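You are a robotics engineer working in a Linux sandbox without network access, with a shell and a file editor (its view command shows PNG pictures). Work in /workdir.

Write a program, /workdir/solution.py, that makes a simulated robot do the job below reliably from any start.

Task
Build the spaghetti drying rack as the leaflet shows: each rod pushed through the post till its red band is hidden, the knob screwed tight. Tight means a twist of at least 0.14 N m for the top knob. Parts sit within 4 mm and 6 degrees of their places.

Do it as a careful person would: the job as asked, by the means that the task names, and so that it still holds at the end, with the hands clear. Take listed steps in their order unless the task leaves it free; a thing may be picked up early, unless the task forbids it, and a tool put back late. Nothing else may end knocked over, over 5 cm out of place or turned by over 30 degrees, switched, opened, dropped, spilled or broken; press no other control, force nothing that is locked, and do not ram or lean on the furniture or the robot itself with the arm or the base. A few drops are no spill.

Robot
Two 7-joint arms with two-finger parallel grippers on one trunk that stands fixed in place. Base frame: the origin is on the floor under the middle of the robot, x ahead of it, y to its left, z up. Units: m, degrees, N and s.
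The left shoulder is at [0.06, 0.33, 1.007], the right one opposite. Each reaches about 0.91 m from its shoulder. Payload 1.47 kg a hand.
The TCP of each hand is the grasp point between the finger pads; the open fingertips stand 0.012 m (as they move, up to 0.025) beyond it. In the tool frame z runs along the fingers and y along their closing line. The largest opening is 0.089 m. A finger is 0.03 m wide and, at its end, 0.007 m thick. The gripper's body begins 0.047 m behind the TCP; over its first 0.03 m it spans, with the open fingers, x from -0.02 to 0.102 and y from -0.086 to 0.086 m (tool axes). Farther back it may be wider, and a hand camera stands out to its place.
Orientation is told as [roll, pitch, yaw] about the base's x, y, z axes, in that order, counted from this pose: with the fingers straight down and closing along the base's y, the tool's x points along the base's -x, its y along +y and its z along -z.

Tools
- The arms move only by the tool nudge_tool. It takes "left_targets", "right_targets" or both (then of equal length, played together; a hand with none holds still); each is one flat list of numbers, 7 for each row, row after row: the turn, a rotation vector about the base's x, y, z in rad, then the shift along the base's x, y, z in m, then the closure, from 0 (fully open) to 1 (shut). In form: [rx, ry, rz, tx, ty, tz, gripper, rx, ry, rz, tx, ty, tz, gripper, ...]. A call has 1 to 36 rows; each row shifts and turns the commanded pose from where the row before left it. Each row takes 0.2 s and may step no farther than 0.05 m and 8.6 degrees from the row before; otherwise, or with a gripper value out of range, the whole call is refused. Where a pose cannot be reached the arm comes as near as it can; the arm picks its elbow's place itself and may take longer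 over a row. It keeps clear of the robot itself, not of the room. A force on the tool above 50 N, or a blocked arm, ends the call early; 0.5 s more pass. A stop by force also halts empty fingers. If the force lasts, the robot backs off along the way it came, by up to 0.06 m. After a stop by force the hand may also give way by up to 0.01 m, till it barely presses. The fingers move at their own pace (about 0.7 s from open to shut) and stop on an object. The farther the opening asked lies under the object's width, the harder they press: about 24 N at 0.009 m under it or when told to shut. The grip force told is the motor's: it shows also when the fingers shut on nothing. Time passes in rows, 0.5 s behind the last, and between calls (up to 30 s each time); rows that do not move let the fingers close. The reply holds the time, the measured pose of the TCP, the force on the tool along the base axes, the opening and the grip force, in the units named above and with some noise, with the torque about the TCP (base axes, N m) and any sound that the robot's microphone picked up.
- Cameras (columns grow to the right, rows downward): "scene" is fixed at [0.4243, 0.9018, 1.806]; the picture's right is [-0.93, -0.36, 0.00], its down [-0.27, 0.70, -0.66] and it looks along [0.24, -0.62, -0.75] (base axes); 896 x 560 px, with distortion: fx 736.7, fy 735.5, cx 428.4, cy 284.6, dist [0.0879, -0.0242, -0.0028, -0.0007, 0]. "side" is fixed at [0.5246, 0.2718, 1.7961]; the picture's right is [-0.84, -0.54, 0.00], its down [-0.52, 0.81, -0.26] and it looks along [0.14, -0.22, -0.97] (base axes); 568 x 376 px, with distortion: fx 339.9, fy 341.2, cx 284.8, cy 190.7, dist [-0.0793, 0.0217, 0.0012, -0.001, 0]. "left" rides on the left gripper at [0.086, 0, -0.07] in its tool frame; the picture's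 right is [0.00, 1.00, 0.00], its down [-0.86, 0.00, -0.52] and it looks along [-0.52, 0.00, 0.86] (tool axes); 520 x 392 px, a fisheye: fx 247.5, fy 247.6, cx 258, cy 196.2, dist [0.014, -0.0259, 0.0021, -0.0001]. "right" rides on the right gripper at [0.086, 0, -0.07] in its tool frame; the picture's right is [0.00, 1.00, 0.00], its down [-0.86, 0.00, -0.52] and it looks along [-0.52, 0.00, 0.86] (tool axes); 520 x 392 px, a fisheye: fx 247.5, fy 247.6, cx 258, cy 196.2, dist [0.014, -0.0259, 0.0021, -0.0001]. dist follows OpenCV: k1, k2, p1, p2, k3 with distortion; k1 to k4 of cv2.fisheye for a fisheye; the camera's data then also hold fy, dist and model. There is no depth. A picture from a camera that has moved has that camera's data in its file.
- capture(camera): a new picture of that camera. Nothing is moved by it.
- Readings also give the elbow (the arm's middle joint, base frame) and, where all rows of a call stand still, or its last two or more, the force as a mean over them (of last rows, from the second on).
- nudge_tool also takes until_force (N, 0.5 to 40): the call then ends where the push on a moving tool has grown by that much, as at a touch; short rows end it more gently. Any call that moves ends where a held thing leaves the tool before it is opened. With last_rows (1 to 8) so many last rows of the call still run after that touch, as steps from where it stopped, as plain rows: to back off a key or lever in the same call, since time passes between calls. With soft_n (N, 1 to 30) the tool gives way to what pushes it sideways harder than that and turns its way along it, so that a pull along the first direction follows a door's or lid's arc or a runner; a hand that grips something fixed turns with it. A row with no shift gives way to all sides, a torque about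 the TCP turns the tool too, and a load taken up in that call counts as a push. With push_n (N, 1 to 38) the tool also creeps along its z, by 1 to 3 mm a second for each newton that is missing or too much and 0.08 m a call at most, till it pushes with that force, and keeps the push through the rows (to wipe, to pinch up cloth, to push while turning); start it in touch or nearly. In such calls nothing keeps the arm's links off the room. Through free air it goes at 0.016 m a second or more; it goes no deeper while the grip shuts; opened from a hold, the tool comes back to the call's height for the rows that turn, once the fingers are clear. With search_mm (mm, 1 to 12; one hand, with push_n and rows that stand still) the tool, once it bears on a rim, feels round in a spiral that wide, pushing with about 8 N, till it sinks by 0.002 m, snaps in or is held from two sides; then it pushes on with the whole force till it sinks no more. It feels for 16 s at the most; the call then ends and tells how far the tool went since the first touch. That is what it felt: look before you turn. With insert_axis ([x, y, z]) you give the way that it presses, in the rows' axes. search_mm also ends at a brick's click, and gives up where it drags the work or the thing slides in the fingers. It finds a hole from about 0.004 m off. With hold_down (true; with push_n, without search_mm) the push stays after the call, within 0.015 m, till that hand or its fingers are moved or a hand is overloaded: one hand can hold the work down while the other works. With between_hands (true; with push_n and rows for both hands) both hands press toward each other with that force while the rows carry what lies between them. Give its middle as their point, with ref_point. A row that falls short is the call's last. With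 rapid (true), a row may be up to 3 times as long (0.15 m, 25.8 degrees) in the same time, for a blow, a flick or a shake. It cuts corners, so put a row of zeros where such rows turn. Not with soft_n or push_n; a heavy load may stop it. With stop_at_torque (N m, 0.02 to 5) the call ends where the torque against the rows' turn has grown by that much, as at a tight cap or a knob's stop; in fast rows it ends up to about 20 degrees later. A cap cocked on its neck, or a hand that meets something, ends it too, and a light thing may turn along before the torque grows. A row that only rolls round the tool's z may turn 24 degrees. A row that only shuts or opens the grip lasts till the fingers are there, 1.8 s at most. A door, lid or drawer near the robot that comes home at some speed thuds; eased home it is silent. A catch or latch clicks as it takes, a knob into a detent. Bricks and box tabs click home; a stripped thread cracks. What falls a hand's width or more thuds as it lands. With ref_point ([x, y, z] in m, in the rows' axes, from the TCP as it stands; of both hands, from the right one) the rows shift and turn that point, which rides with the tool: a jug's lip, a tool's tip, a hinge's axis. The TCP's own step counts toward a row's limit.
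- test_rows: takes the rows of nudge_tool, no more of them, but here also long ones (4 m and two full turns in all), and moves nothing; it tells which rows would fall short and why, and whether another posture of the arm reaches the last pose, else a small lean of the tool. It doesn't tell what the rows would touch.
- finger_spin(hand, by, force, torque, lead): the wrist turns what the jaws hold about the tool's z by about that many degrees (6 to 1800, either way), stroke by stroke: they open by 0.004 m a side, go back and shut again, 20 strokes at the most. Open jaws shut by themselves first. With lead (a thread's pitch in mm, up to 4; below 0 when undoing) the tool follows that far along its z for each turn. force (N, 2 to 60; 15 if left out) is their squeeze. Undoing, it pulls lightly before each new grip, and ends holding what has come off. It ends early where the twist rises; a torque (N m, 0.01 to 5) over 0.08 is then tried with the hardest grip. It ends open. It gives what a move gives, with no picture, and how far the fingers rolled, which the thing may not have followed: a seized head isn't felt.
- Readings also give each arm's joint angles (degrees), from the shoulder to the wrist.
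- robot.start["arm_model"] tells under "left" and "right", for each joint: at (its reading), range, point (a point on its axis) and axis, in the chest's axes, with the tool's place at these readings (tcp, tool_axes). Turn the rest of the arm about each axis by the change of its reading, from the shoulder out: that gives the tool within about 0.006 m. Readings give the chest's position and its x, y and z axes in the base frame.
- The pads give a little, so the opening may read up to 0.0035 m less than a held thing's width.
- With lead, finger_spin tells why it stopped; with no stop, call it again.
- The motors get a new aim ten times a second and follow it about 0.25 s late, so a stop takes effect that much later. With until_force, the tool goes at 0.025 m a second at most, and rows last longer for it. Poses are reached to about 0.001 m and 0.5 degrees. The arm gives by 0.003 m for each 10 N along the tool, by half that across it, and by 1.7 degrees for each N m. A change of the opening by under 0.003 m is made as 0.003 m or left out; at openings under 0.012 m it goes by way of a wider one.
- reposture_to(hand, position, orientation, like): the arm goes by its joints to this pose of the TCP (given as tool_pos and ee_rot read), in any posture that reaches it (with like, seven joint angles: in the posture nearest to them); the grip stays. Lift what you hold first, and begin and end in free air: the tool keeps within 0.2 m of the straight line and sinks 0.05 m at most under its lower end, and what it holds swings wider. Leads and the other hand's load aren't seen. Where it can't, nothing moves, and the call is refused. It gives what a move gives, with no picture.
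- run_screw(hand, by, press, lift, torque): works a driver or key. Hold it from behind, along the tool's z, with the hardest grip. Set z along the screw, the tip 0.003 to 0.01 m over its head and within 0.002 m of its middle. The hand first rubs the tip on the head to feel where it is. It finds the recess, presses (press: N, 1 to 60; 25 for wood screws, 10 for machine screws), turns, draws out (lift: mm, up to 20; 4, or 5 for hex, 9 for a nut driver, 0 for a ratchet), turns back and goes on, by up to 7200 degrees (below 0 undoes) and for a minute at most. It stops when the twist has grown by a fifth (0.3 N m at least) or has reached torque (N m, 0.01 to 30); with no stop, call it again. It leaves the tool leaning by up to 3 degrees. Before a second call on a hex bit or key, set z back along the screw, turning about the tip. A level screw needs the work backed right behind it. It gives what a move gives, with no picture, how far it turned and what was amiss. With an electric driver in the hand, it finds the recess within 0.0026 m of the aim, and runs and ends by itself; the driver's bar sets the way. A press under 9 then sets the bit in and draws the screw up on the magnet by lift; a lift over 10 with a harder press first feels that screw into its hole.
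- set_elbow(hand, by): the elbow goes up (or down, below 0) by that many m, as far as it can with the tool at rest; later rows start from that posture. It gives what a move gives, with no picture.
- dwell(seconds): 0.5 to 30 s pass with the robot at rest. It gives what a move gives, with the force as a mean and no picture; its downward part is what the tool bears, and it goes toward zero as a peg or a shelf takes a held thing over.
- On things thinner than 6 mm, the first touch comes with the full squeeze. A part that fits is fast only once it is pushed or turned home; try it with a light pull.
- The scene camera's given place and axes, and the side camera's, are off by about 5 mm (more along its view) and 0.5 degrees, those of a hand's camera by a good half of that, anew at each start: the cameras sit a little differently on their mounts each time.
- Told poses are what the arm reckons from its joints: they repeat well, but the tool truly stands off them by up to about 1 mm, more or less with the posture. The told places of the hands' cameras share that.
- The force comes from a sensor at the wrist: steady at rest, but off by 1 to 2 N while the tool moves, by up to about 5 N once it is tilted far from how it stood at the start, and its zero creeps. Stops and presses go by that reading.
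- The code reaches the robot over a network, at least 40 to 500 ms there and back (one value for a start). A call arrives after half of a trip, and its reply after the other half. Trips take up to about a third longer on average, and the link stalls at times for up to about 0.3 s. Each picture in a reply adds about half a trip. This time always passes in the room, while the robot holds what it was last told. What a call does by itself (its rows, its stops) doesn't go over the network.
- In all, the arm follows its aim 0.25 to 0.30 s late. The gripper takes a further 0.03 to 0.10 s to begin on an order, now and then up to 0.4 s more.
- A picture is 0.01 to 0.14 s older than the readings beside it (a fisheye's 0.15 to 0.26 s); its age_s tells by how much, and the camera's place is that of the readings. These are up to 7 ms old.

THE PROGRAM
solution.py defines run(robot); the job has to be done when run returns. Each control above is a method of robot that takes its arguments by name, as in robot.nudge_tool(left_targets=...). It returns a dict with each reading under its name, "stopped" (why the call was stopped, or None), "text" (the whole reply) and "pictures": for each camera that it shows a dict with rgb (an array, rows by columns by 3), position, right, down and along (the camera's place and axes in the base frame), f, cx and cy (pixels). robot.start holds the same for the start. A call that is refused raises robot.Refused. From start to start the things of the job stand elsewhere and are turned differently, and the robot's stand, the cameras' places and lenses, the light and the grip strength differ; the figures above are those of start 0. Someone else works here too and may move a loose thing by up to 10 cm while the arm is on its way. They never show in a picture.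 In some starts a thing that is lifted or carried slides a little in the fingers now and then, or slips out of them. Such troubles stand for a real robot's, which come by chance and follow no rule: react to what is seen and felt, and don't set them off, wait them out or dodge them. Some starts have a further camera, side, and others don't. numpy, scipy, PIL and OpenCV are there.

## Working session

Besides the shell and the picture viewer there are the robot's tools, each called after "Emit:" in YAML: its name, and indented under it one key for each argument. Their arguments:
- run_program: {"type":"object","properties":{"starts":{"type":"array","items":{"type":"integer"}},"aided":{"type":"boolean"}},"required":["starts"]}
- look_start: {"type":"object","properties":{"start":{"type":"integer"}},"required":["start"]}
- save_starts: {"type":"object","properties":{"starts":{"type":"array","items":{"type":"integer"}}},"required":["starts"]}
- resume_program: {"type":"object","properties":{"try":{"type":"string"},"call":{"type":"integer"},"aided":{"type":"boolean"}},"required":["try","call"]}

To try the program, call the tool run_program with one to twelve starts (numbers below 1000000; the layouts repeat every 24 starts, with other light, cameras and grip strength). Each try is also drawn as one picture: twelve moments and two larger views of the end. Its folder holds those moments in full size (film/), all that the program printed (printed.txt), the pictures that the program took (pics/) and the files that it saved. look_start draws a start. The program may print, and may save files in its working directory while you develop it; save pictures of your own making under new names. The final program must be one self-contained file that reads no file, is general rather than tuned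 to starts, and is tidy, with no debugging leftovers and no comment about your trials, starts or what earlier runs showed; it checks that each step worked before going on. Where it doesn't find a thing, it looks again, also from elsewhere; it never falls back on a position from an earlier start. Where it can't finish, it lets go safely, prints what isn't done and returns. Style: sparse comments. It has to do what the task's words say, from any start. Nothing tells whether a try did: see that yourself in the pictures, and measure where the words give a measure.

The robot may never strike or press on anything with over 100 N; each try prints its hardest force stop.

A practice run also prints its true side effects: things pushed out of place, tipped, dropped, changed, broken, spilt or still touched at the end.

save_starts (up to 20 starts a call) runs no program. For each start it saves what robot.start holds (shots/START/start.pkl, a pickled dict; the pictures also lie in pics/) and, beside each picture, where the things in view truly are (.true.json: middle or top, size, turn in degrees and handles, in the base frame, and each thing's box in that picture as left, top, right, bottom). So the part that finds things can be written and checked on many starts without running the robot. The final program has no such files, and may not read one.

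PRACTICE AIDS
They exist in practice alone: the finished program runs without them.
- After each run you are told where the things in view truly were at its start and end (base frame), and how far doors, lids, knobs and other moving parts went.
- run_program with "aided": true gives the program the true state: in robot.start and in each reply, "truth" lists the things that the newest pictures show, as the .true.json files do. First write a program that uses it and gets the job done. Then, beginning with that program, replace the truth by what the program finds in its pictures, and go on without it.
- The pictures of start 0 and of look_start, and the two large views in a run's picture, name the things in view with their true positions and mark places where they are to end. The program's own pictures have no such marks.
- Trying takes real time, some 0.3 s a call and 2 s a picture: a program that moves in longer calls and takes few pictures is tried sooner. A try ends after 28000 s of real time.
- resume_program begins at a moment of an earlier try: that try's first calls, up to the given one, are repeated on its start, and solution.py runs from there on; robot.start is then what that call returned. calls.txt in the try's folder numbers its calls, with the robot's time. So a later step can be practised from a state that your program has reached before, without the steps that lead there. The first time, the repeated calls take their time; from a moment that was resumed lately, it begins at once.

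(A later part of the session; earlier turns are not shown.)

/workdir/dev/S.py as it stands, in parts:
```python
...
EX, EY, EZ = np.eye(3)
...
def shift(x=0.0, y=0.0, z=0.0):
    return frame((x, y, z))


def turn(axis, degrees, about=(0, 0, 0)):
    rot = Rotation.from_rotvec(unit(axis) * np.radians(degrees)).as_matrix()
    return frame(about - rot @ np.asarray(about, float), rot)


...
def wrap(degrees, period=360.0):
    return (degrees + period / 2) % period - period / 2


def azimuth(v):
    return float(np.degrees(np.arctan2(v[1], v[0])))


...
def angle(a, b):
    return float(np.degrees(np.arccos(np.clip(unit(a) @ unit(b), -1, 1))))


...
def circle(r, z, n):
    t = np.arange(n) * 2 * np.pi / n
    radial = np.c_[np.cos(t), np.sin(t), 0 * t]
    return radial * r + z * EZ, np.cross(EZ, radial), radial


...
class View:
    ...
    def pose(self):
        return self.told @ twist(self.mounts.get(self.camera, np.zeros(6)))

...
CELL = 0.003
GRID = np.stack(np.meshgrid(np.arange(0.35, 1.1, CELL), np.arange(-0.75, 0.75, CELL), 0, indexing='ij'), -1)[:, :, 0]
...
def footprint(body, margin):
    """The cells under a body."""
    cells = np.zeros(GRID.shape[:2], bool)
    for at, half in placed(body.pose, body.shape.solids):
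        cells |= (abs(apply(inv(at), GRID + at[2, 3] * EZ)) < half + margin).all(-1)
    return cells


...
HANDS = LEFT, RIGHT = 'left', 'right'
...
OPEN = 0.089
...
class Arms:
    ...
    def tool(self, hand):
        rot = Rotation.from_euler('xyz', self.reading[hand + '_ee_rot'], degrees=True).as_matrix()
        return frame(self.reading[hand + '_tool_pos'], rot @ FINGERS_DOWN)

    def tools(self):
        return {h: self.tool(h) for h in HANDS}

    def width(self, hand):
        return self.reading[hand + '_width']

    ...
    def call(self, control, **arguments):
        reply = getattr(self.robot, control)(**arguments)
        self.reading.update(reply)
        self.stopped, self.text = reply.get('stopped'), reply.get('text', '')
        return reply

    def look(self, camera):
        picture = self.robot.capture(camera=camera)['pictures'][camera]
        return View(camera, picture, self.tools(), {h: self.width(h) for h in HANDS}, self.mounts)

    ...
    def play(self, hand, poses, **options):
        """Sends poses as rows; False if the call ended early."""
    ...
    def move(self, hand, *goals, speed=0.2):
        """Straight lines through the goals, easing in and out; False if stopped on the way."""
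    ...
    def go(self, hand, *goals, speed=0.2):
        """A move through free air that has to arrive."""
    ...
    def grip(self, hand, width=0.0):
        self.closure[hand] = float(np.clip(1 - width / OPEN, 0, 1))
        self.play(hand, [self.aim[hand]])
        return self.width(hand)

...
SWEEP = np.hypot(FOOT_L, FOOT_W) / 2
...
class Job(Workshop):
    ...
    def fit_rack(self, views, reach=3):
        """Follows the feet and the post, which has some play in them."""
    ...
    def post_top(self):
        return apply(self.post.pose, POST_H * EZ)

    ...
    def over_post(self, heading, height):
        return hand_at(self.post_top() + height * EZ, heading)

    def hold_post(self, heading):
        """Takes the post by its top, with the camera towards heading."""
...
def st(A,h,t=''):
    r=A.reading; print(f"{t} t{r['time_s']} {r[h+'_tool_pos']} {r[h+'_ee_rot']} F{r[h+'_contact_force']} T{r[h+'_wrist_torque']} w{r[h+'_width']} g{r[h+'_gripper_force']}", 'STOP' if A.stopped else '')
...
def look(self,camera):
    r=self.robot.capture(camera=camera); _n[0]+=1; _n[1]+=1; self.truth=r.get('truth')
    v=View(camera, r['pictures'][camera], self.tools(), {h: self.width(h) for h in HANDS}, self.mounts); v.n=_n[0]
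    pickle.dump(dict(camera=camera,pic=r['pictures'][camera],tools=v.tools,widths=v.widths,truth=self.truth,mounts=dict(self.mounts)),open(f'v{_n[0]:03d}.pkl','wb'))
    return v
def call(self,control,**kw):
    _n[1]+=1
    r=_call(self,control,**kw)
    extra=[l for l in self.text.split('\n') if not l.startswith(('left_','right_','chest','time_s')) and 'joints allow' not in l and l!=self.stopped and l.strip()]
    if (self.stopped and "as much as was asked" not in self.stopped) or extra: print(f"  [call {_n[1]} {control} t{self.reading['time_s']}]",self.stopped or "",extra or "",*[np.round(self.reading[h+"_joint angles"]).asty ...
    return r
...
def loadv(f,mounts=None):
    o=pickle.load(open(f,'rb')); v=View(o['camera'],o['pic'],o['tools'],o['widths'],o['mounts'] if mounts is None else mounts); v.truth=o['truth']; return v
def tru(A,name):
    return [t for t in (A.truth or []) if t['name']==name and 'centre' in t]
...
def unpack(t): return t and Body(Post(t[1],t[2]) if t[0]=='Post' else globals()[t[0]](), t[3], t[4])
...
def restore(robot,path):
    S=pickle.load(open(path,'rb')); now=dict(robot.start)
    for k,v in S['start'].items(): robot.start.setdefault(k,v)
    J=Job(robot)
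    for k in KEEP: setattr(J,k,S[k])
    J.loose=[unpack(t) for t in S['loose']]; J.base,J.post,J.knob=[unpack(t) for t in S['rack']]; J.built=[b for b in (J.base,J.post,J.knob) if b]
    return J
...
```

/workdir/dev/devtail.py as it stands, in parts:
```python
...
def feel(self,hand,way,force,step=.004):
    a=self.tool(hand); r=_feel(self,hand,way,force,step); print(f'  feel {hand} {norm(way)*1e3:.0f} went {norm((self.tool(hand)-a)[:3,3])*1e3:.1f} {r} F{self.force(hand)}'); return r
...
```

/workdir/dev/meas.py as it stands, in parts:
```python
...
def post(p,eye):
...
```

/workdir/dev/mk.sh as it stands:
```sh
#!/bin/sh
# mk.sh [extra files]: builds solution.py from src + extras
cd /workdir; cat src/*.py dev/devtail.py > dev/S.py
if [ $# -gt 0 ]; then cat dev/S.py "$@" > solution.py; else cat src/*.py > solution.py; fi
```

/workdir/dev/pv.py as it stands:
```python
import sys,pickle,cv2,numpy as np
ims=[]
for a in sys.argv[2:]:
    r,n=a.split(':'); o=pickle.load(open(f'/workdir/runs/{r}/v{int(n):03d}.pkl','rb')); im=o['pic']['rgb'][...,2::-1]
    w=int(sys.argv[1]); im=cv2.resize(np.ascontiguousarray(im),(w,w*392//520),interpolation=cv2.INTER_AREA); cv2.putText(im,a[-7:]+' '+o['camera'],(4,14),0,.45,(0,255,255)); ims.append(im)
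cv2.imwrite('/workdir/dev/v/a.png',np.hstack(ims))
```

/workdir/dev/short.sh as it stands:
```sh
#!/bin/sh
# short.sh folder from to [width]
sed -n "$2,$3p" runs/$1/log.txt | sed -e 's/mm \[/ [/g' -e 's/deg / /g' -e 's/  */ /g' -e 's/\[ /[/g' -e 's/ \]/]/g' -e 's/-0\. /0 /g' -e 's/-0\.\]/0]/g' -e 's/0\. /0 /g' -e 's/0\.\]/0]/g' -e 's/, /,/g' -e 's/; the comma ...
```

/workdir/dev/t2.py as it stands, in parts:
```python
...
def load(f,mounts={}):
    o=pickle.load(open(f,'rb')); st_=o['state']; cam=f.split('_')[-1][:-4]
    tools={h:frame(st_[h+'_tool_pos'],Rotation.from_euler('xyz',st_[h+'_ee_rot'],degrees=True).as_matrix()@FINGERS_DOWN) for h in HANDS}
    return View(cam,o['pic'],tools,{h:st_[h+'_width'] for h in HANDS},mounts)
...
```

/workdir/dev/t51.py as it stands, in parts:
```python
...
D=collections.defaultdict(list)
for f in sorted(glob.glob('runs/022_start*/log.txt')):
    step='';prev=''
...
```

View /workdir/dev/v/a.png

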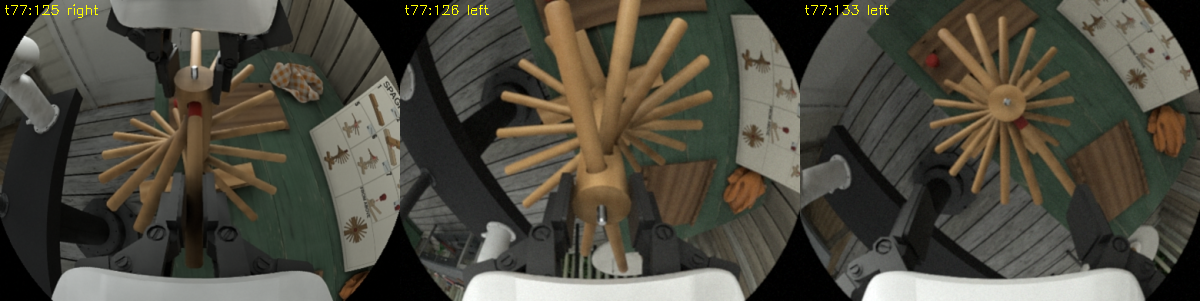

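```bash
cd /workdir/dev; cat > t53.py <<'E'
from S import *
for n in (118,125,127):
    v=loadv(f'../runs/024_start77/v{n:03d}.pkl'); p=[t for t in v.truth if t['name']=='rack post'][0]
    print(n,[ (h,np.round((v.tools[h][:3,3]-p['centre'])*1e3).tolist(),round(azimuth(v.tools[h][:3,0])),round(angle(v.tools[h][:3,2],-EZ))) for h in HANDS],[ (t['centre'],t['yaw']) for t in v.truth if t['name']=='drying rod' and 'centre' in t and t['centre'][2]>1.025],p['centre'])
E
python3 t53.py; grep -n "" ../runs/024_start77/calls.txt | awk '$0~/ 78[0-9]\.| 77[5-9]\./' | cut -c1-160 | head -12; grep -h "^  feel right 1[5-9] .*True" ../runs/024_*/log.txt | wc -l;  grep -c "^  feel right 1[0-9][0-9] .*True" ../runs/024_*/log.txt | tr '\n' ' ' | sed 's/..\/runs\/024_//g;s/\/log.txt//g'
```

```text
118 [('left', [-1.0, -0.0, 157.0], 85, 0), ('right', [-30.0, -126.0, 168.0], 76, 59)] [] [0.585, 0.045, 0.904]
125 [('left', [-0.0, 1.0, 157.0], 72, 1), ('right', [-14.0, -113.0, 149.0], 84, 59)] [([0.583, 0.029, 1.034], 83.0)] [0.585, 0.045, 0.904]
127 [('left', [1.0, 3.0, 157.0], 72, 1), ('right', [-16.0, -140.0, 191.0], 84, 58)] [([0.585, 0.035, 1.034], 84.0)] [0.586, 0.048, 0.904]
508:508 775.0 s nudge_tool
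509:509 780.7 s nudge_tool
510:510 780.8 s capture
511:511 782.7 s nudge_tool
512:512 783.8 s nudge_tool
513:513 785.9 s nudge_tool
514:514 786.0 s capture
515:515 786.4 s capture
516:516 786.6 s test_rows
1
start72:1 start73:1 start77:0 start79:0 start80:0 start82:0 start85:0 start87:0 start89:1 start90:0 start91:0 start92:0 
```

```bash
cd /workdir; sh dev/short.sh 024_start72 76 101 135; sh dev/short.sh 024_start72 420 442 135
```

```text
 feel left 30 went 30.8 False F[-0.2 -0.3 0.4]
 v64 hold post 0.84 moved [-0.3 0.3 0.4] [0.3 0 0] err [-2,1,0] w0.0355
 v66 rack 0.96 [0.3 -0.4 0] [0 0 0.2] err [-1,1,-1]; 
 v68 hold post 0.69 moved [-0.4 -0.2 -0.1] [-0.1 -0.3 -0.1] err [0,1,-2] w0.0355
 v68 rack 0.96 [0 0.2 0] [0 0 -0.1] err [-1,1,-1]; 
 feel left 34 went 29.2 True F[-0.3 -0.2 0.2]
STEP rod 1 474.6 call 216
 v71 rack 0.96 [-0.8 1.5 0] [0 0 0] err [1,0,-1]; 0.88 [-0.3 0.5 0.6] [0.2 -0.1 -0.8] err [0,1,0]; tilt 0.2
 v72 rack 0.96 [0.1 -0.1 0] [0 0 0] err [1,0,-1]; 0.87 [0.4 0.6 -0.2] [0.1 -0.1 0.3] err [0,1,-1]; tilt 0.1
 v73 rack 0.27 [0.1 0 0] [0 0 0] err [0,0,-1]; 0.73 [0.1 0.4 0.1] [0.1 -0.1 1.5] err [0,0,-1]; tilt 0.1
 spin -56 -> -17; hand 60
Trouble with rod 1: the rack is not where it was.
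 v76 rack 0.27 [-0.3 -0.8 0] [0 0 0.7] err [0,1,-1]; 0.59 [-0.5 -0.4 -2.3] [-0.1 0.2 1.9] err [0,0,-2]; tilt 0.2
 v76 rack 0.67 [0.3 0.1 -0.3] [0 0 0] err [0,1,-1]; 0.62 [0.1 -0.4 -0.3] [-0.3 0.2 -8.3] err [0,0,-2]; tilt 0.4
 band 0
 knob_at 0.74 mid [0.545 -0.054 0.758] axis [-0.02 0.01 1.]
 knob_at 0.44 mid [0.669 -0.11 0.761] axis [-0.05 -0.12 0.99]
 knob_at 0.51 mid [0.693 -0.216 0.764] axis [0.24 -0.96 -0.11]
 v76 survey [('fee',0.67,[0,1,-1]),('pos',0.62,[0,0,-2]),('rod',0.58,[5,5,-12]),('rod',0.77,[-1,0,2]),('rod',0.73,[-1,-1,2]),('rod',0.5
STEP rod 1 505.8 call 234
 v77 rack 0.94 [-0.3 0.9 0.1] [0 0 -0.1] err [1,0,-1]; 0.93 [-0.1 -0.1 1.5] [0.2 -0.2 -2.3] err [0,1,-1]; tilt 0.2
 v78 rack 0.93 [-0.1 0 0] [0 0 0] err [1,0,-1]; 0.87 [0 0.1 0.1] [0 0 -0.7] err [0,1,0]; tilt 0.2
 v79 rack 0.19 [0.1 0.1 0] [0 0 -0.1] err [0,0,-1]; 0.71 [0.1 0.3 0.1] [0.1 -0.1 2.1] err [0,1,-2]; tilt 0.1
 spin -56 -> -14; hand 60
Trouble with rod 1: the rack is not where it was.
 v86 rack 0.21 [0 -1. 0] [0 0 -0.4] err [0,1,-1]; 0.62 [0.4 -0.3 -1.5] [-0.1 0.1 2.] err [0,1,-1]; tilt 0.2
 spin -31 -> -0; hand 85
 v251 rack 0.91 [-0.1 -0.5 0] [0 0 0.3] err [1,0,0]; 0.84 [0.1 0 0] [0 0 -0.2] err [0,1,-2]; tilt 0.4
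 spin -23 -> 0; hand 63
 v252 rack 0.98 [0 0.5 0] [0 0 0.2] err [1,0,0]; 0.84 [0.1 -0.4 0.1] [-0.2 -0.1 -0.5] err [0,1,-1]; tilt 0.2
 v253 rack 0.99 [0 0 0] [0 0 0.1] err [0,0,0]; 0.85 [-0.2 -0.2 -0.1] [0 0 0.6] err [0,0,-2]; tilt 0.2
 spin -31 -> -0; hand 85
 v254 rack 0.82 [-0.1 -0.1 0] [0 0 0] err [0,0,0]; 0.85 [0.3 0 0.1] [0 0 -0.4] err [0,1,-1]; tilt 0.1
 spin -22 -> 0; hand 63
 v255 rack 0.95 [0.1 0.4 0] [0 0 0.1] err [0,0,0]; 0.84 [-0.3 -0.2 0.2] [0 0.1 -0.4] err [0,0,-1]; tilt 0.1
 v256 rack 0.97 [0 0 0] [0 0 0.1] err [0,0,0]; 0.85 [-0.2 0 0] [0 0.1 0.6] err [0,0,-2]; tilt 0.2
 spin -30 -> 0; hand 86
 v257 rack 0.73 [-0.3 -0.7 0] [0 0 0.4] err [0,-1,0]; 0.86 [-0.1 0 0] [0 0 -0.4] err [0,0,-2]; tilt 0.2
 spin -22 -> -0; hand 64
 v258 rack 0.97 [-0.2 0.9 0] [0 0 0] err [0,0,0]; 0.83 [0.1 -0.1 0.3] [0 -0.1 -0.3] err [0,0,-1]; tilt 0.1
 v259 rack 0.96 [0.1 0 0] [0 0 0.1] err [0,0,0]; 0.85 [-0.3 -0.2 0] [0 0.1 0.3] err [0,0,-2]; tilt 0.3
 spin -30 -> -0; hand 86
 v260 rack 0.79 [0 -0.5 0] [0 0 0.1] err [0,0,0]; 0.77 [-0.2 0.2 0] [0 0 0.4] err [-1,0,-1]; tilt 0.3
 spin -21 -> 1; hand 65
 v261 rack 0.97 [-0.1 0.3 0] [0 0 0.1] err [0,0,0]; 0.82 [1.2 0.1 0.7] [0 -0.2 -0.4] err [0,1,0]; tilt 0.2
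 v262 rack 0.97 [0 0 0] [0 0 0] err [0,0,0]; 0.85 [-0.2 0 0] [0 0 0.5] err [-1,0,-1]; tilt 0.3
 spin -30 -> -0; hand 86
Trouble with rod 9: the rack does not turn.
 v265 rack 0.75 [0.2 0.5 -0.1] [0 0 0.2] err [0,1,0]; 0.60 [0.9 -0.8 -0.5] [-0.2 -0.3 0.1] err [0,0,-1]; tilt 0.1
```

```bash
cd /workdir; for s in 72 73 77 79 80 82 85 87 89 91; do echo "$s $(grep -h '^  site' runs/024_start$s/log.txt | cut -c8-40) $(grep '^  spin' runs/024_start$s/log.txt | awk '{printf "%s>%s ",$2,$4}' | tr -d ';' | cut -c1-150)"; done; python3 dev/pv.py 400 024_start72:73 024_start72:255 024_start72:261
```

```text
72 [0.554  0.138  0.7389] room 0.141 -56>-17 -56>-14 -48>-35 -30>-28 7>6 -18>-17 -28>-12 -11>-1 -10>-0 -17>-1 -9>0 -10>-1 -17>-0 -10>-1 -9>-0 -17>0 -18>-1 -9>-0 -9>-1 -16>-0 -9>-0 -9>-1 -
73 [0.566  0.126  0.7404] room 0.142 -56>-47 -26>-22 -25>-24 7>6 -23>-27 -28>-28 10>9 -21>-21 -29>-29 9>8 -23>-25 -26>-19 -19>-19 
77 [0.578  0.036  0.7399] room 0.142 -56>-45 -29>-25 -16>-15 -28>-27 -13>-10 -28>-27 -13>2 -23>-22 7>6 -17>-8 -9>-5 -31>-28 -14>-11 
79 [0.572  0.006  0.7381] room 0.140 -56>-29 -44>-24 -21>-14 -20>-10 -17>-10 -20>-9 -19>-12 -21>-10 -18>-12 -19>-8 -19>-4 -6>-4 -29>-12 -10>-6 -30>-13 -10>-5 -32>-11 -13>-6 -7>-5 -30>-14 
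80 [0.602  0.084  0.7387] room 0.141 -56>-31 -41>-23 -10>-6 -33>-21 -32>-19 -7>-3 -32>-19 -34>-17 -8>-7 -30>-7 -14>-1 -21>-11 -21>-20 -30>-24 -18>0 -27>-21 
82 [0.572  0.036  0.7399] room 0.141 -56>-32 -41>-26 -7>-6 -29>-19 -22>-11 -18>-12 -18>-9 -16>-11 -18>-11 -7>-4 -21>-15 -15>-6 -21>-12 -16>-7 -19>-11 -16>-10 -18>-13 -6>-3 
85 [0.572  0.228  0.7385] room 0.145 -56>-43 -30>-30 7>6 -20>-20 -30>-29 8>8 -19>-18 -28>-27 7>5 -19>-18 -30>-20 -21>-20 -29>-26 6>6 
87 [0.566  0.168  0.7385] room 0.142 -56>-32 -41>-25 -8>-6 -31>-21 -23>-14 -17>-12 -27>-26 7>5 -19>-20 -29>-25 -16>-8 -8>-6 -31>-22 
89 [0.56   0.15   0.7394] room 0.140 -56>-29 -44>-16 -28>-26 -15>-13 -30>-24 -17>-11 -6>-5 -28>-14 -8>-7 -19>-14 -13>-5 -19>-12 -14>-7 -18>-15 -31>-31 7>6 
91 [0.608  0.09   0.7385] room 0.140 -56>-49 -23>-20 6>5 -21>-20 -31>-28 5>4 -19>-18 -31>-16 -6>-5 -31>-16 -33>-24 -21>-20 -31>-26 
```

View /workdir/dev/v/a.png

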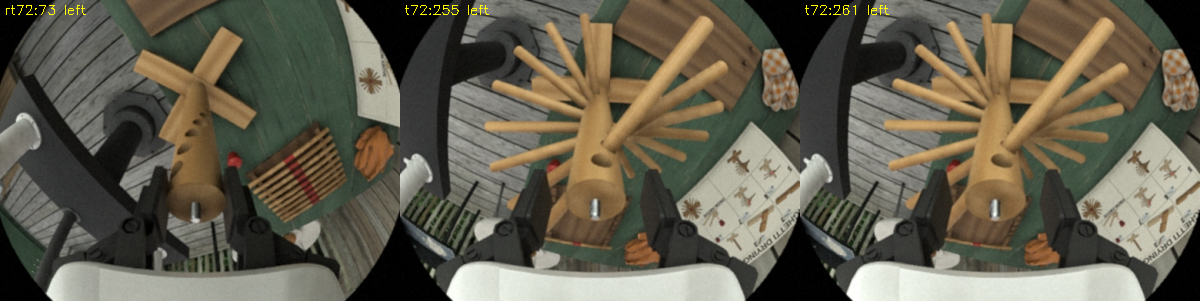

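```bash
cd /workdir/dev; cat > t54.py <<'E'
from S import *
import glob
ims=[]
for s in (72,79,80,73,85,91):
    f=sorted(glob.glob(f'../runs/024_start{s}/s*.pkl'),key=lambda f:int(f.split('/s')[-1][:-4]))
    S=pickle.load(open(f[0],'rb')); site=pickle.load(open(f[3],'rb'))['site']
    im=np.dstack([S['bare']*np.uint8(120)]*3)
    for t in S['loose']: im[footprint(unpack(t),0)]=(0,150,255) if t[0]!='Knob' else (0,0,255)
    im=np.ascontiguousarray(im); c=((site-GRID[0,0])[:2]/CELL).astype(int); cv2.circle(im,(c[1],c[0]),int(SWEEP/CELL),(255,255,0))
    ims.append(im[200::-1,450:70:-1])
cv2.imwrite('v/a.png',np.vstack([np.hstack(ims[:3]),np.hstack(ims[3:])]))
E
python3 t54.py; grep -n " 474.6 s" ../runs/024_start72/calls.txt; ls ../runs/024_start72/s4*.pkl
cat > x2.py <<'E'

def _run(robot):
    J=restore(robot,'/workdir/runs/024_start72/s475.pkl')
    def tr():
        J.look(LEFT); p=tru(J,'rack post')[0]; b=tru(J,'lower foot')[0]; return p['yaw'],np.array(b['centre'])
    def sync():
        y,c=tr(); d=wrap(y-azimuth(J.post.pose[:3,0]),180)
        for b in J.built: b.pose=turn(EZ,d,J.base.at)@b.pose
        J.fit_rack([J.look(LEFT)],reach=6)
    for name,lift,rate in (('plain',0,3),('lift',.003,3),('fast',0,8),('liftfast',.003,8),('spin',0,0)):
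        for deg in (-50,50):
            J.hold_post(90-deg/2); y0,c0=tr(); st(J,LEFT,'held')
            if rate:
                if lift: J.move(LEFT,shift(z=lift)@J.aim[LEFT])
                top,start=J.post_top(),J.aim[LEFT]
                turns=[turn(EZ,a,top)@start for a in np.linspace(0,deg,int(abs(deg)/rate)+2)[1:]]
                J.play(LEFT,turns+turns[-1:]*2); st(J,LEFT,'end ')
                if lift: J.move(LEFT,shift(z=-lift)@J.aim[LEFT])
            else:
                J.call('finger_spin',hand=LEFT,by=-deg,force=60,torque=1.0); J.aim[LEFT],J.closure[LEFT]=J.tool(LEFT),1-J.width(LEFT)/OPEN; st(J,LEFT,'end ')
            y1,c1=tr(); print('RESULT',name,deg,wrap(y1-y0),np.round((c1-c0)*1e3))
            sync()
E
cd ..; sh dev/mk.sh dev/x2.py
```

```text
306:306 474.6 s nudge_tool
../runs/024_start72/s417.pkl
../runs/024_start72/s475.pkl
```

View /workdir/dev/v/a.png

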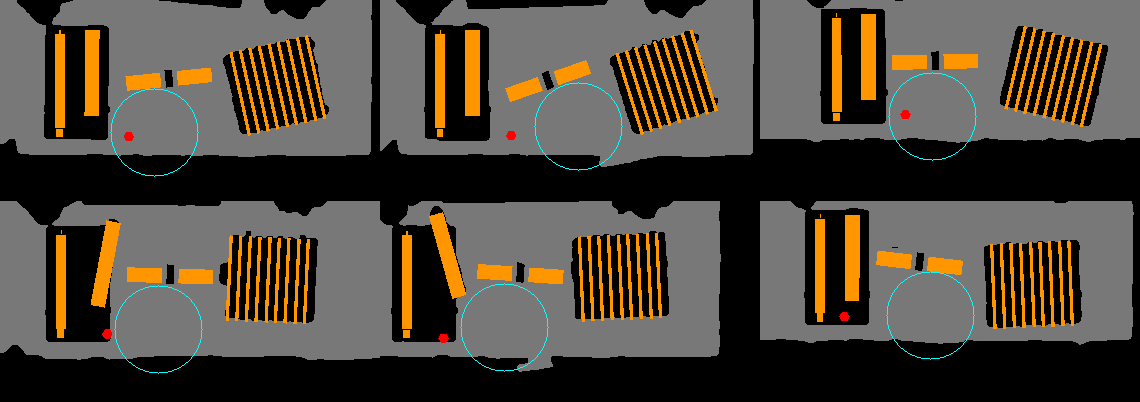

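Emit:
resume_program:
  try: "024_start72"
  call: 306
  aided: true

```text
start 72: the program ran to its end; ended at 609 s after 111 calls; force stops 0; side effects: none; picture: runs/025_start72/film.png
truly, at the start (base frame, m): lower foot middle [0.714, 0.094, 0.754], turned -84.0 degrees; upper foot middle [0.732, 0.325, 0.762], turned 0.0 degrees; rack post middle [0.701, 0.421, 0.766], turned -90.0 degrees; drying rod middle [0.671, -0.12, 0.766], turned 13.0 degrees; drying rod middle [0.677, -0.148, 0.766], turned 13.0 degrees; drying rod middle [0.684, -0.176, 0.766], turned 13.0 degrees; drying rod middle [0.69, -0.205, 0.766], turned 13.0 degrees; drying rod middle [0.697, -0.234, 0.766], turned 13.0 degrees; drying rod middle [0.703, -0.261, 0.766], turned 13.0 degrees; drying rod middle [0.71, -0.289, 0.766], turned 13.0 degrees; drying rod middle [0.716, -0.319, 0.766], turned 13.0 degrees; drying rod middle [0.723, -0.346, 0.766], turned 13.0 degrees; top knob middle [0.542, 0.214, 0.758], turned 117.0 degrees
truly, at the end (base frame, m): lower foot middle [0.554, 0.134, 0.754], turned 63.0 degrees; upper foot middle [0.554, 0.134, 0.754], turned -27.0 degrees; rack post middle [0.554, 0.134, 0.903], turned -116.0 degrees; drying rod middle [0.671, -0.12, 0.766], turned 13.0 degrees; drying rod middle [0.677, -0.148, 0.766], turned 13.0 degrees; drying rod middle [0.684, -0.176, 0.766], turned 13.0 degrees; drying rod middle [0.69, -0.205, 0.766], turned 13.0 degrees; drying rod middle [0.697, -0.234, 0.766], turned 13.0 degrees; drying rod middle [0.703, -0.261, 0.766], turned 13.0 degrees; drying rod middle [0.71, -0.289, 0.766], turned 13.0 degrees; drying rod middle [0.716, -0.319, 0.766], turned 13.0 degrees; drying rod middle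 [0.723, -0.346, 0.766], turned 13.0 degrees; top knob middle [0.545, -0.055, 0.758], turned 90.0 degrees; rod board middle [0.697, -0.233, 0.753], turned -77.0 degrees; post board middle [0.7, 0.37, 0.751], turned -90.0 degrees
  v51 rack 0.96 [-0.8  0.5  0. ]mm [ 0.  -0.  -3.1]deg err [0, 1, 0]; 0.88 [-0.6  0.4  0.5]mm [ 0.1 -0.1  0.1]deg err [0, 1, 0]; tilt 0.1
```

```bash
cd /workdir; grep -E "RESULT|^end|call" runs/025_start72/log.txt | sed -e 's/  */ /g' -e 's/, /,/g' | awk '/^end/{e=$5" "$6" "$8; next} {print $0, e}' | cut -c1-170
```

```text
RESULT plain -50 -15.0 [0. 0. 0.] F[-0.1,0.2,0.1] T[0.0,-0.01,0.16] g23.7
RESULT plain 50 31.0 [0. 0. 0.] F[-0.3,-0.1,-0.1] T[0.01,-0.03,-0.17] g23.6
RESULT lift -50 -33.0 [0. 0. 0.] F[0.0,0.0,0.1] T[-0.01,0.0,0.13] g23.5
RESULT lift 50 33.0 [0. 0. 0.] F[-0.1,-0.4,-0.2] T[0.07,0.01,-0.17] g24.1
RESULT fast -50 -18.0 [-1. 0. 0.] F[-0.3,0.1,0.1] T[0.0,-0.07,0.16] g23.7
RESULT fast 50 22.0 [1. 0. 0.] F[0.0,0.0,0.1] T[0.01,-0.06,-0.12] g23.5
RESULT liftfast -50 -20.0 [ 0. -2. 0.] F[0.2,0.0,-0.4] T[-0.02,0.02,0.11] g23.4
RESULT liftfast 50 23.0 [0. 1. 0.] F[0.1,0.5,-0.1] T[-0.07,0.02,-0.06] g24.2
 [call 97 finger_spin t594.1] ['fingers rolled: 50.0','strokes: 1'] F[0.1,0.5,-0.1] T[-0.07,0.02,-0.06] g24.2
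RESULT spin -50 -19.0 [ 0. -2. 0.] F[0.0,-0.1,0.0] T[0.0,-0.02,0.01] g0.0
 [call 107 finger_spin t607.6] ['fingers rolled: -50.0','strokes: 1'] F[0.0,-0.1,0.0] T[0.0,-0.02,0.01] g0.0
RESULT spin 50 18.0 [0. 0. 0.] F[-0.1,0.1,0.3] T[-0.01,-0.04,0.0] g0.1
```

```bash
cd /workdir; cat > dev/x2.py <<'E'

def _run(robot):
    J=restore(robot,'/workdir/runs/024_start72/s475.pkl')
    def tr():
        J.look(LEFT); p=tru(J,'rack post')[0]; b=tru(J,'lower foot')[0]; u=tru(J,'upper foot')[0]; return p['yaw'],np.r_[b['centre'],u['centre'][2],p['centre'][2]]
    def sync():
        y,c=tr(); d=wrap(y-azimuth(J.post.pose[:3,0]),180)
        for b in J.built: b.pose=turn(EZ,d,J.base.at)@b.pose
        J.fit_rack([J.look(LEFT)],reach=6)
    for name,h,lift,rise,rate in (('slow',.008,0,0,1.2),('liftslow',.008,.003,0,1.2),('helix',.008,.002,.005,3),('helixslow',.008,.002,.005,1.5),('deep',-.012,0,0,3),('deephelix',-.012,.002,.005,2),('deep22',-.022,0,0,3)):
        for deg in (-50,50):
            J.hold_post(90-deg/2)
            if h<.008:
                J.grip(LEFT,.06); J.go(LEFT,J.over_post(90-deg/2,h),speed=.05); J.grip(LEFT)
            y0,c0=tr()
            if lift: J.move(LEFT,shift(z=lift)@J.aim[LEFT])
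            top,start=J.post_top(),J.aim[LEFT]
            turns=[shift(z=rise*a/deg)@turn(EZ,a,top)@start for a in np.linspace(0,deg,int(abs(deg)/rate)+2)[1:]]
            J.play(LEFT,turns+turns[-1:]*2); st(J,LEFT,'end '); y1,c1=tr()
            if lift: J.feel(LEFT,(0,0,-lift-rise),4,step=.002)
            y2,c2=tr(); print('RESULT',name,deg,wrap(y1-y0),np.round((c1-c0)*1e3),np.round((c2-c0)*1e3))
            sync()
E
sh dev/mk.sh dev/x2.py
```

```text
(no output)
```

Emit:
resume_program:
  try: "024_start72"
  call: 306
  aided: true

```text
start 72: the program ran to its end; ended at 745 s after 198 calls; force stops 0; side effects: drier post is still touched; picture: runs/026_start72/film.png
truly, at the start (base frame, m): lower foot middle [0.714, 0.094, 0.754], turned -84.0 degrees; upper foot middle [0.732, 0.325, 0.762], turned 0.0 degrees; rack post middle [0.701, 0.421, 0.766], turned -90.0 degrees; drying rod middle [0.671, -0.12, 0.766], turned 13.0 degrees; drying rod middle [0.677, -0.148, 0.766], turned 13.0 degrees; drying rod middle [0.684, -0.176, 0.766], turned 13.0 degrees; drying rod middle [0.69, -0.205, 0.766], turned 13.0 degrees; drying rod middle [0.697, -0.234, 0.766], turned 13.0 degrees; drying rod middle [0.703, -0.261, 0.766], turned 13.0 degrees; drying rod middle [0.71, -0.289, 0.766], turned 13.0 degrees; drying rod middle [0.716, -0.319, 0.766], turned 13.0 degrees; drying rod middle [0.723, -0.346, 0.766], turned 13.0 degrees; top knob middle [0.542, 0.214, 0.758], turned 117.0 degrees
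truly, at the end (base frame, m): lower foot middle [0.559, 0.139, 0.754], turned 65.0 degrees; upper foot middle [0.559, 0.139, 0.754], turned -25.0 degrees; rack post middle [0.559, 0.139, 0.904], turned -113.0 degrees; drying rod middle [0.671, -0.12, 0.766], turned 13.0 degrees; drying rod middle [0.677, -0.148, 0.766], turned 13.0 degrees; drying rod middle [0.684, -0.176, 0.766], turned 13.0 degrees; drying rod middle [0.69, -0.205, 0.766], turned 13.0 degrees; drying rod middle [0.697, -0.234, 0.766], turned 13.0 degrees; drying rod middle [0.703, -0.261, 0.766], turned 13.0 degrees; drying rod middle [0.71, -0.289, 0.766], turned 13.0 degrees; drying rod middle [0.716, -0.319, 0.766], turned 13.0 degrees; drying rod middle [0.723, -0.346, 0.766], turned 13.0 degrees; top knob middle [0.545, -0.055, 0.758], turned 90.0 degrees; post board middle [0.7, 0.37, 0.751], turned -90.0 degrees; rod board middle [0.697, -0.233, 0.753], turned -77.0 degrees
  v86 rack 0.96 [-0.9  1.  -0. ]mm [ 0.  0. -5.]deg err [1, 1, 0]; 0.83 [-0.8  0.9  0.2]mm [-0.1 -0.  -0.5]deg err [1, 1, -2]; tilt 0.1
```

```bash
cd /workdir; grep -E "RESULT|^end|call|Error|Failed" runs/026_start72/log.txt | sed -e 's/  */ /g' -e 's/, /,/g' | awk '/^end/{e=$5" "$6; next} {print $0, e}' | cut -c8-170
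```

```text
slow -50 -25.0 [-1. -2. 0. 0. 0.] [-1. -2. 0. 0. 0.] F[-0.1,-0.3,2.7] T[0.01,-0.02,0.29]
slow 50 46.0 [-1. -1. 0. 0. 0.] [-1. -1. 0. 0. 0.] F[-0.2,-0.3,0.2] T[0.03,-0.01,-0.15]
liftslow -50 -48.0 [1. 1. 0. 0. 2.] [1. 1. 0. 0. 2.] F[-0.1,-0.4,0.0] T[0.03,-0.03,0.14]
liftslow 50 49.0 [-1. -1. 0. 0. 2.] [-1. -1. 0. 0. 1.] F[-0.6,0.3,0.1] T[0.02,-0.04,-0.15]
helix -50 -50.0 [1. 2. 0. 0. 5.] [1. 2. 0. 0. 0.] F[0.1,0.1,-3.0] T[0.0,-0.02,0.08]
helix 50 50.0 [0. 0. 0. 0. 5.] [0. 0. 0. 0. 4.] F[-0.2,0.1,-2.8] T[-0.02,-0.04,-0.09]
helixslow -50 -50.0 [-1. -1. 0. 0. 4.] [-1. -1. 0. 0. 4.] F[-0.1,-0.2,-1.0] T[-0.03,0.02,0.16]
helixslow 50 49.0 [ 0. -1. 0. 0. 5.] [ 0. -1. 0. 0. 4.] F[-0.6,-0.3,-2.9] T[-0.06,0.19,-0.09]
deep -50 -50.0 [5. 4. 0. 0. 0.] [5. 4. 0. 0. 0.] F[-0.2,0.0,-0.1] T[-0.02,-0.05,0.13]
deep 50 48.0 [-1. 0. 0. 0. 0.] [-1. 0. 0. 0. 0.] F[-0.4,-0.4,-0.4] T[-0.08,-0.01,-0.08]
deephelix -50 -50.0 [2. 2. 0. 0. 5.] [2. 2. 0. 0. 0.] F[-0.1,-0.4,-3.2] T[0.08,-0.03,0.06]
deephelix 50 50.0 [ 0. -2. 0. 0. 6.] [ 0. -2. 0. 0. 4.] F[-0.6,-0.1,-3.0] T[-0.1,0.15,-0.05]
deep22 -50 -49.0 [0. 1. 0. 0. 0.] [0. 1. 0. 0. 0.] F[0.2,0.1,-0.6] T[0.01,-0.13,0.15]
deep22 50 50.0 [1. 0. 0. 0. 0.] [1. 0. 0. 0. 0.] F[-0.2,0.0,0.3] T[-0.01,-0.01,-0.16]
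```

```bash
cd /workdir; sh dev/short.sh 024_start73 6 33 170 | grep -vE "refit|feel"; echo; sh dev/short.sh 024_start79 20 41 170 | grep -vE "refit|feel|knob_at"
```

```text
 knob_at 0.53 mid [0.714 -0.217 0.766] axis [-0.12 0.99 0]
 knob_at 0.49 mid [0.717 -0.103 0.773] axis [-0.05 -0.95 -0.32]
STEP the lower foot 87.4 call 25
 site [0.566 0.126 0.7404] room 0.14272559
 knob_at 0.69 mid [0.553 0.279 0.763] axis [-0.07 0.02 1.]
 v14 hold knob 0.88 moved [-1.5 -0.4 1.2] [-1.4 0 0.1] err [-2,-1,-4] w0.0336
 v15 hold knob 0.83 moved [0.1 -0.3 -0.3] [-0.1 -0.2 0] err [-1,0,-3] w0.0336
 knob_at 0.73 mid [0.568 0.521 0.757] axis [-0.05 0.01 1.]
Trouble with the lower foot: no free way for the left hand.
 repose left True [-28,-7,17,75,-163,-72,159] [33,-42,-21,117,-17,59,4]
 knob_at 0.77 mid [0.569 0.523 0.754] axis [-0.02 -0.03 1.]
 knob_at 0.27 mid [1.106 -0.013 0.763] axis [0.89 -0.46 -0.01]
 knob_at 0.61 mid [0.718 -0.215 0.759] axis [-0.07 1. -0.01]
 v20 survey [('rod',0.79,[0,-1,-1]),('rod',0.76,[0,-1,-1]),('rod',0.7,[2,0,-2]),('rod',0.77,[-1,-1,5]),('rod',0.64,[2,1,-4]),('rod',0.62,[0,-1,1]),('low',0.77,[1,-1,0]),(
STEP the lower foot 196.2 call 59
 v23 hold lower foot 0.91 moved [0.3 -2.1 0.7] [0.4 0.4 0.1] err [-2,-1,-3] w0.0461
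 v24 hold lower foot 0.93 moved [-0.3 0.4 -0.4] [0.1 -0.5 0] err [-3,0,-3] w0.0461
STEP the upper foot 234.2 call 76
 bring upper foot [0.711 -0.276 0.753] 177
 draw_near upper foot [0.711 -0.276 0.753]

 v20 hold knob 0.72 moved [-0.4 0.6 0.7] [0 1.2 -0.1] err [-1,0,-1] w0.0335
 v21 hold knob 0.82 moved [-0.2 0.4 0.2] [0 -0.4 0] err [-2,0,-1] w0.0335
Trouble with the lower foot: no free way for the left hand.
 repose left True [-26,-7,14,75,-163,-72,159] [33,-41,-21,117,-17,60,4]
 v26 survey [('rod',0.69,[-1,-1,-1]),('rod',0.68,[1,-1,0]),('rod',0.74,[0,-1,-3]),('rod',0.51,[0,-1,-1]),('rod',0.69,[1,-1,-1]),('rod',0.66,[1,-1,-2]),('rod',0.78,[0,-1,0
STEP the lower foot 193.5 call 76
 v31 hold knob 0.88 moved [-0.1 0.1 0.8] [0 -0.5 0] err [-2,0,-1] w0.0335
 v32 hold knob 0.91 moved [-0.1 0.3 0.9] [0 -0.9 0] err [1,-1,-3] w0.0335
 draw_near lower foot [0.71 0.103 0.741]
Trouble with the lower foot: the lower foot lay out of reach.
```

```bash
cd /workdir; grep -n "STEP rod [78]" runs/024_start87/log.txt | head -4; awk '/STEP rod 7/{f=1} f' runs/024_start87/log.txt | grep -nE "Trouble|call|bring|repose|draw_near|Clearing|STEP" | sed -e 's/  */ /g' -e 's/, /,/g' | cut -c1-200 | head -22
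```

```text
233:STEP rod 7 901.6 call 469
253:STEP rod 8 951.3 call 500
267:STEP rod 8 994.0 call 527
280:STEP rod 8 1098.2 call 559
1:STEP rod 7 901.6 call 469
21:STEP rod 8 951.3 call 500
28: [call 517 nudge_tool t977.5] stopped in row 5 (right hand): the held thing left the tool; the commanded pose is now the measured one 
29:Trouble with rod 8: the right hand did not arrive (stopped in row 5 (right hand): the held thing left the tool; the commanded pose is now the measured one).
35:STEP rod 8 994.0 call 527
41:Trouble with rod 8: the fingers met something above the rod.
42:Clearing the hands: no free way for the right hand.
48:STEP rod 8 1098.2 call 559
52:Trouble with rod 8: the rod is not where it was.
53: [call 570 nudge_tool t1128.2] ['heard: thud']
54: [call 582 nudge_tool t1150.5] ['heard: thud,thud,thud,thud']
60:STEP rod 8 1164.8 call 589
62:Trouble with rod 8: the rack is not where it was.
68:STEP rod 8 1214.1 call 609
70:Trouble with rod 8: the rack is not where it was.
76:STEP rod 8 1262.5 call 629
78:Trouble with rod 8: the rack is not where it was.
84:STEP rod 8 1311.0 call 649
86:Trouble with rod 8: the rack is not where it was.
92:STEP rod 8 1359.5 call 669
```

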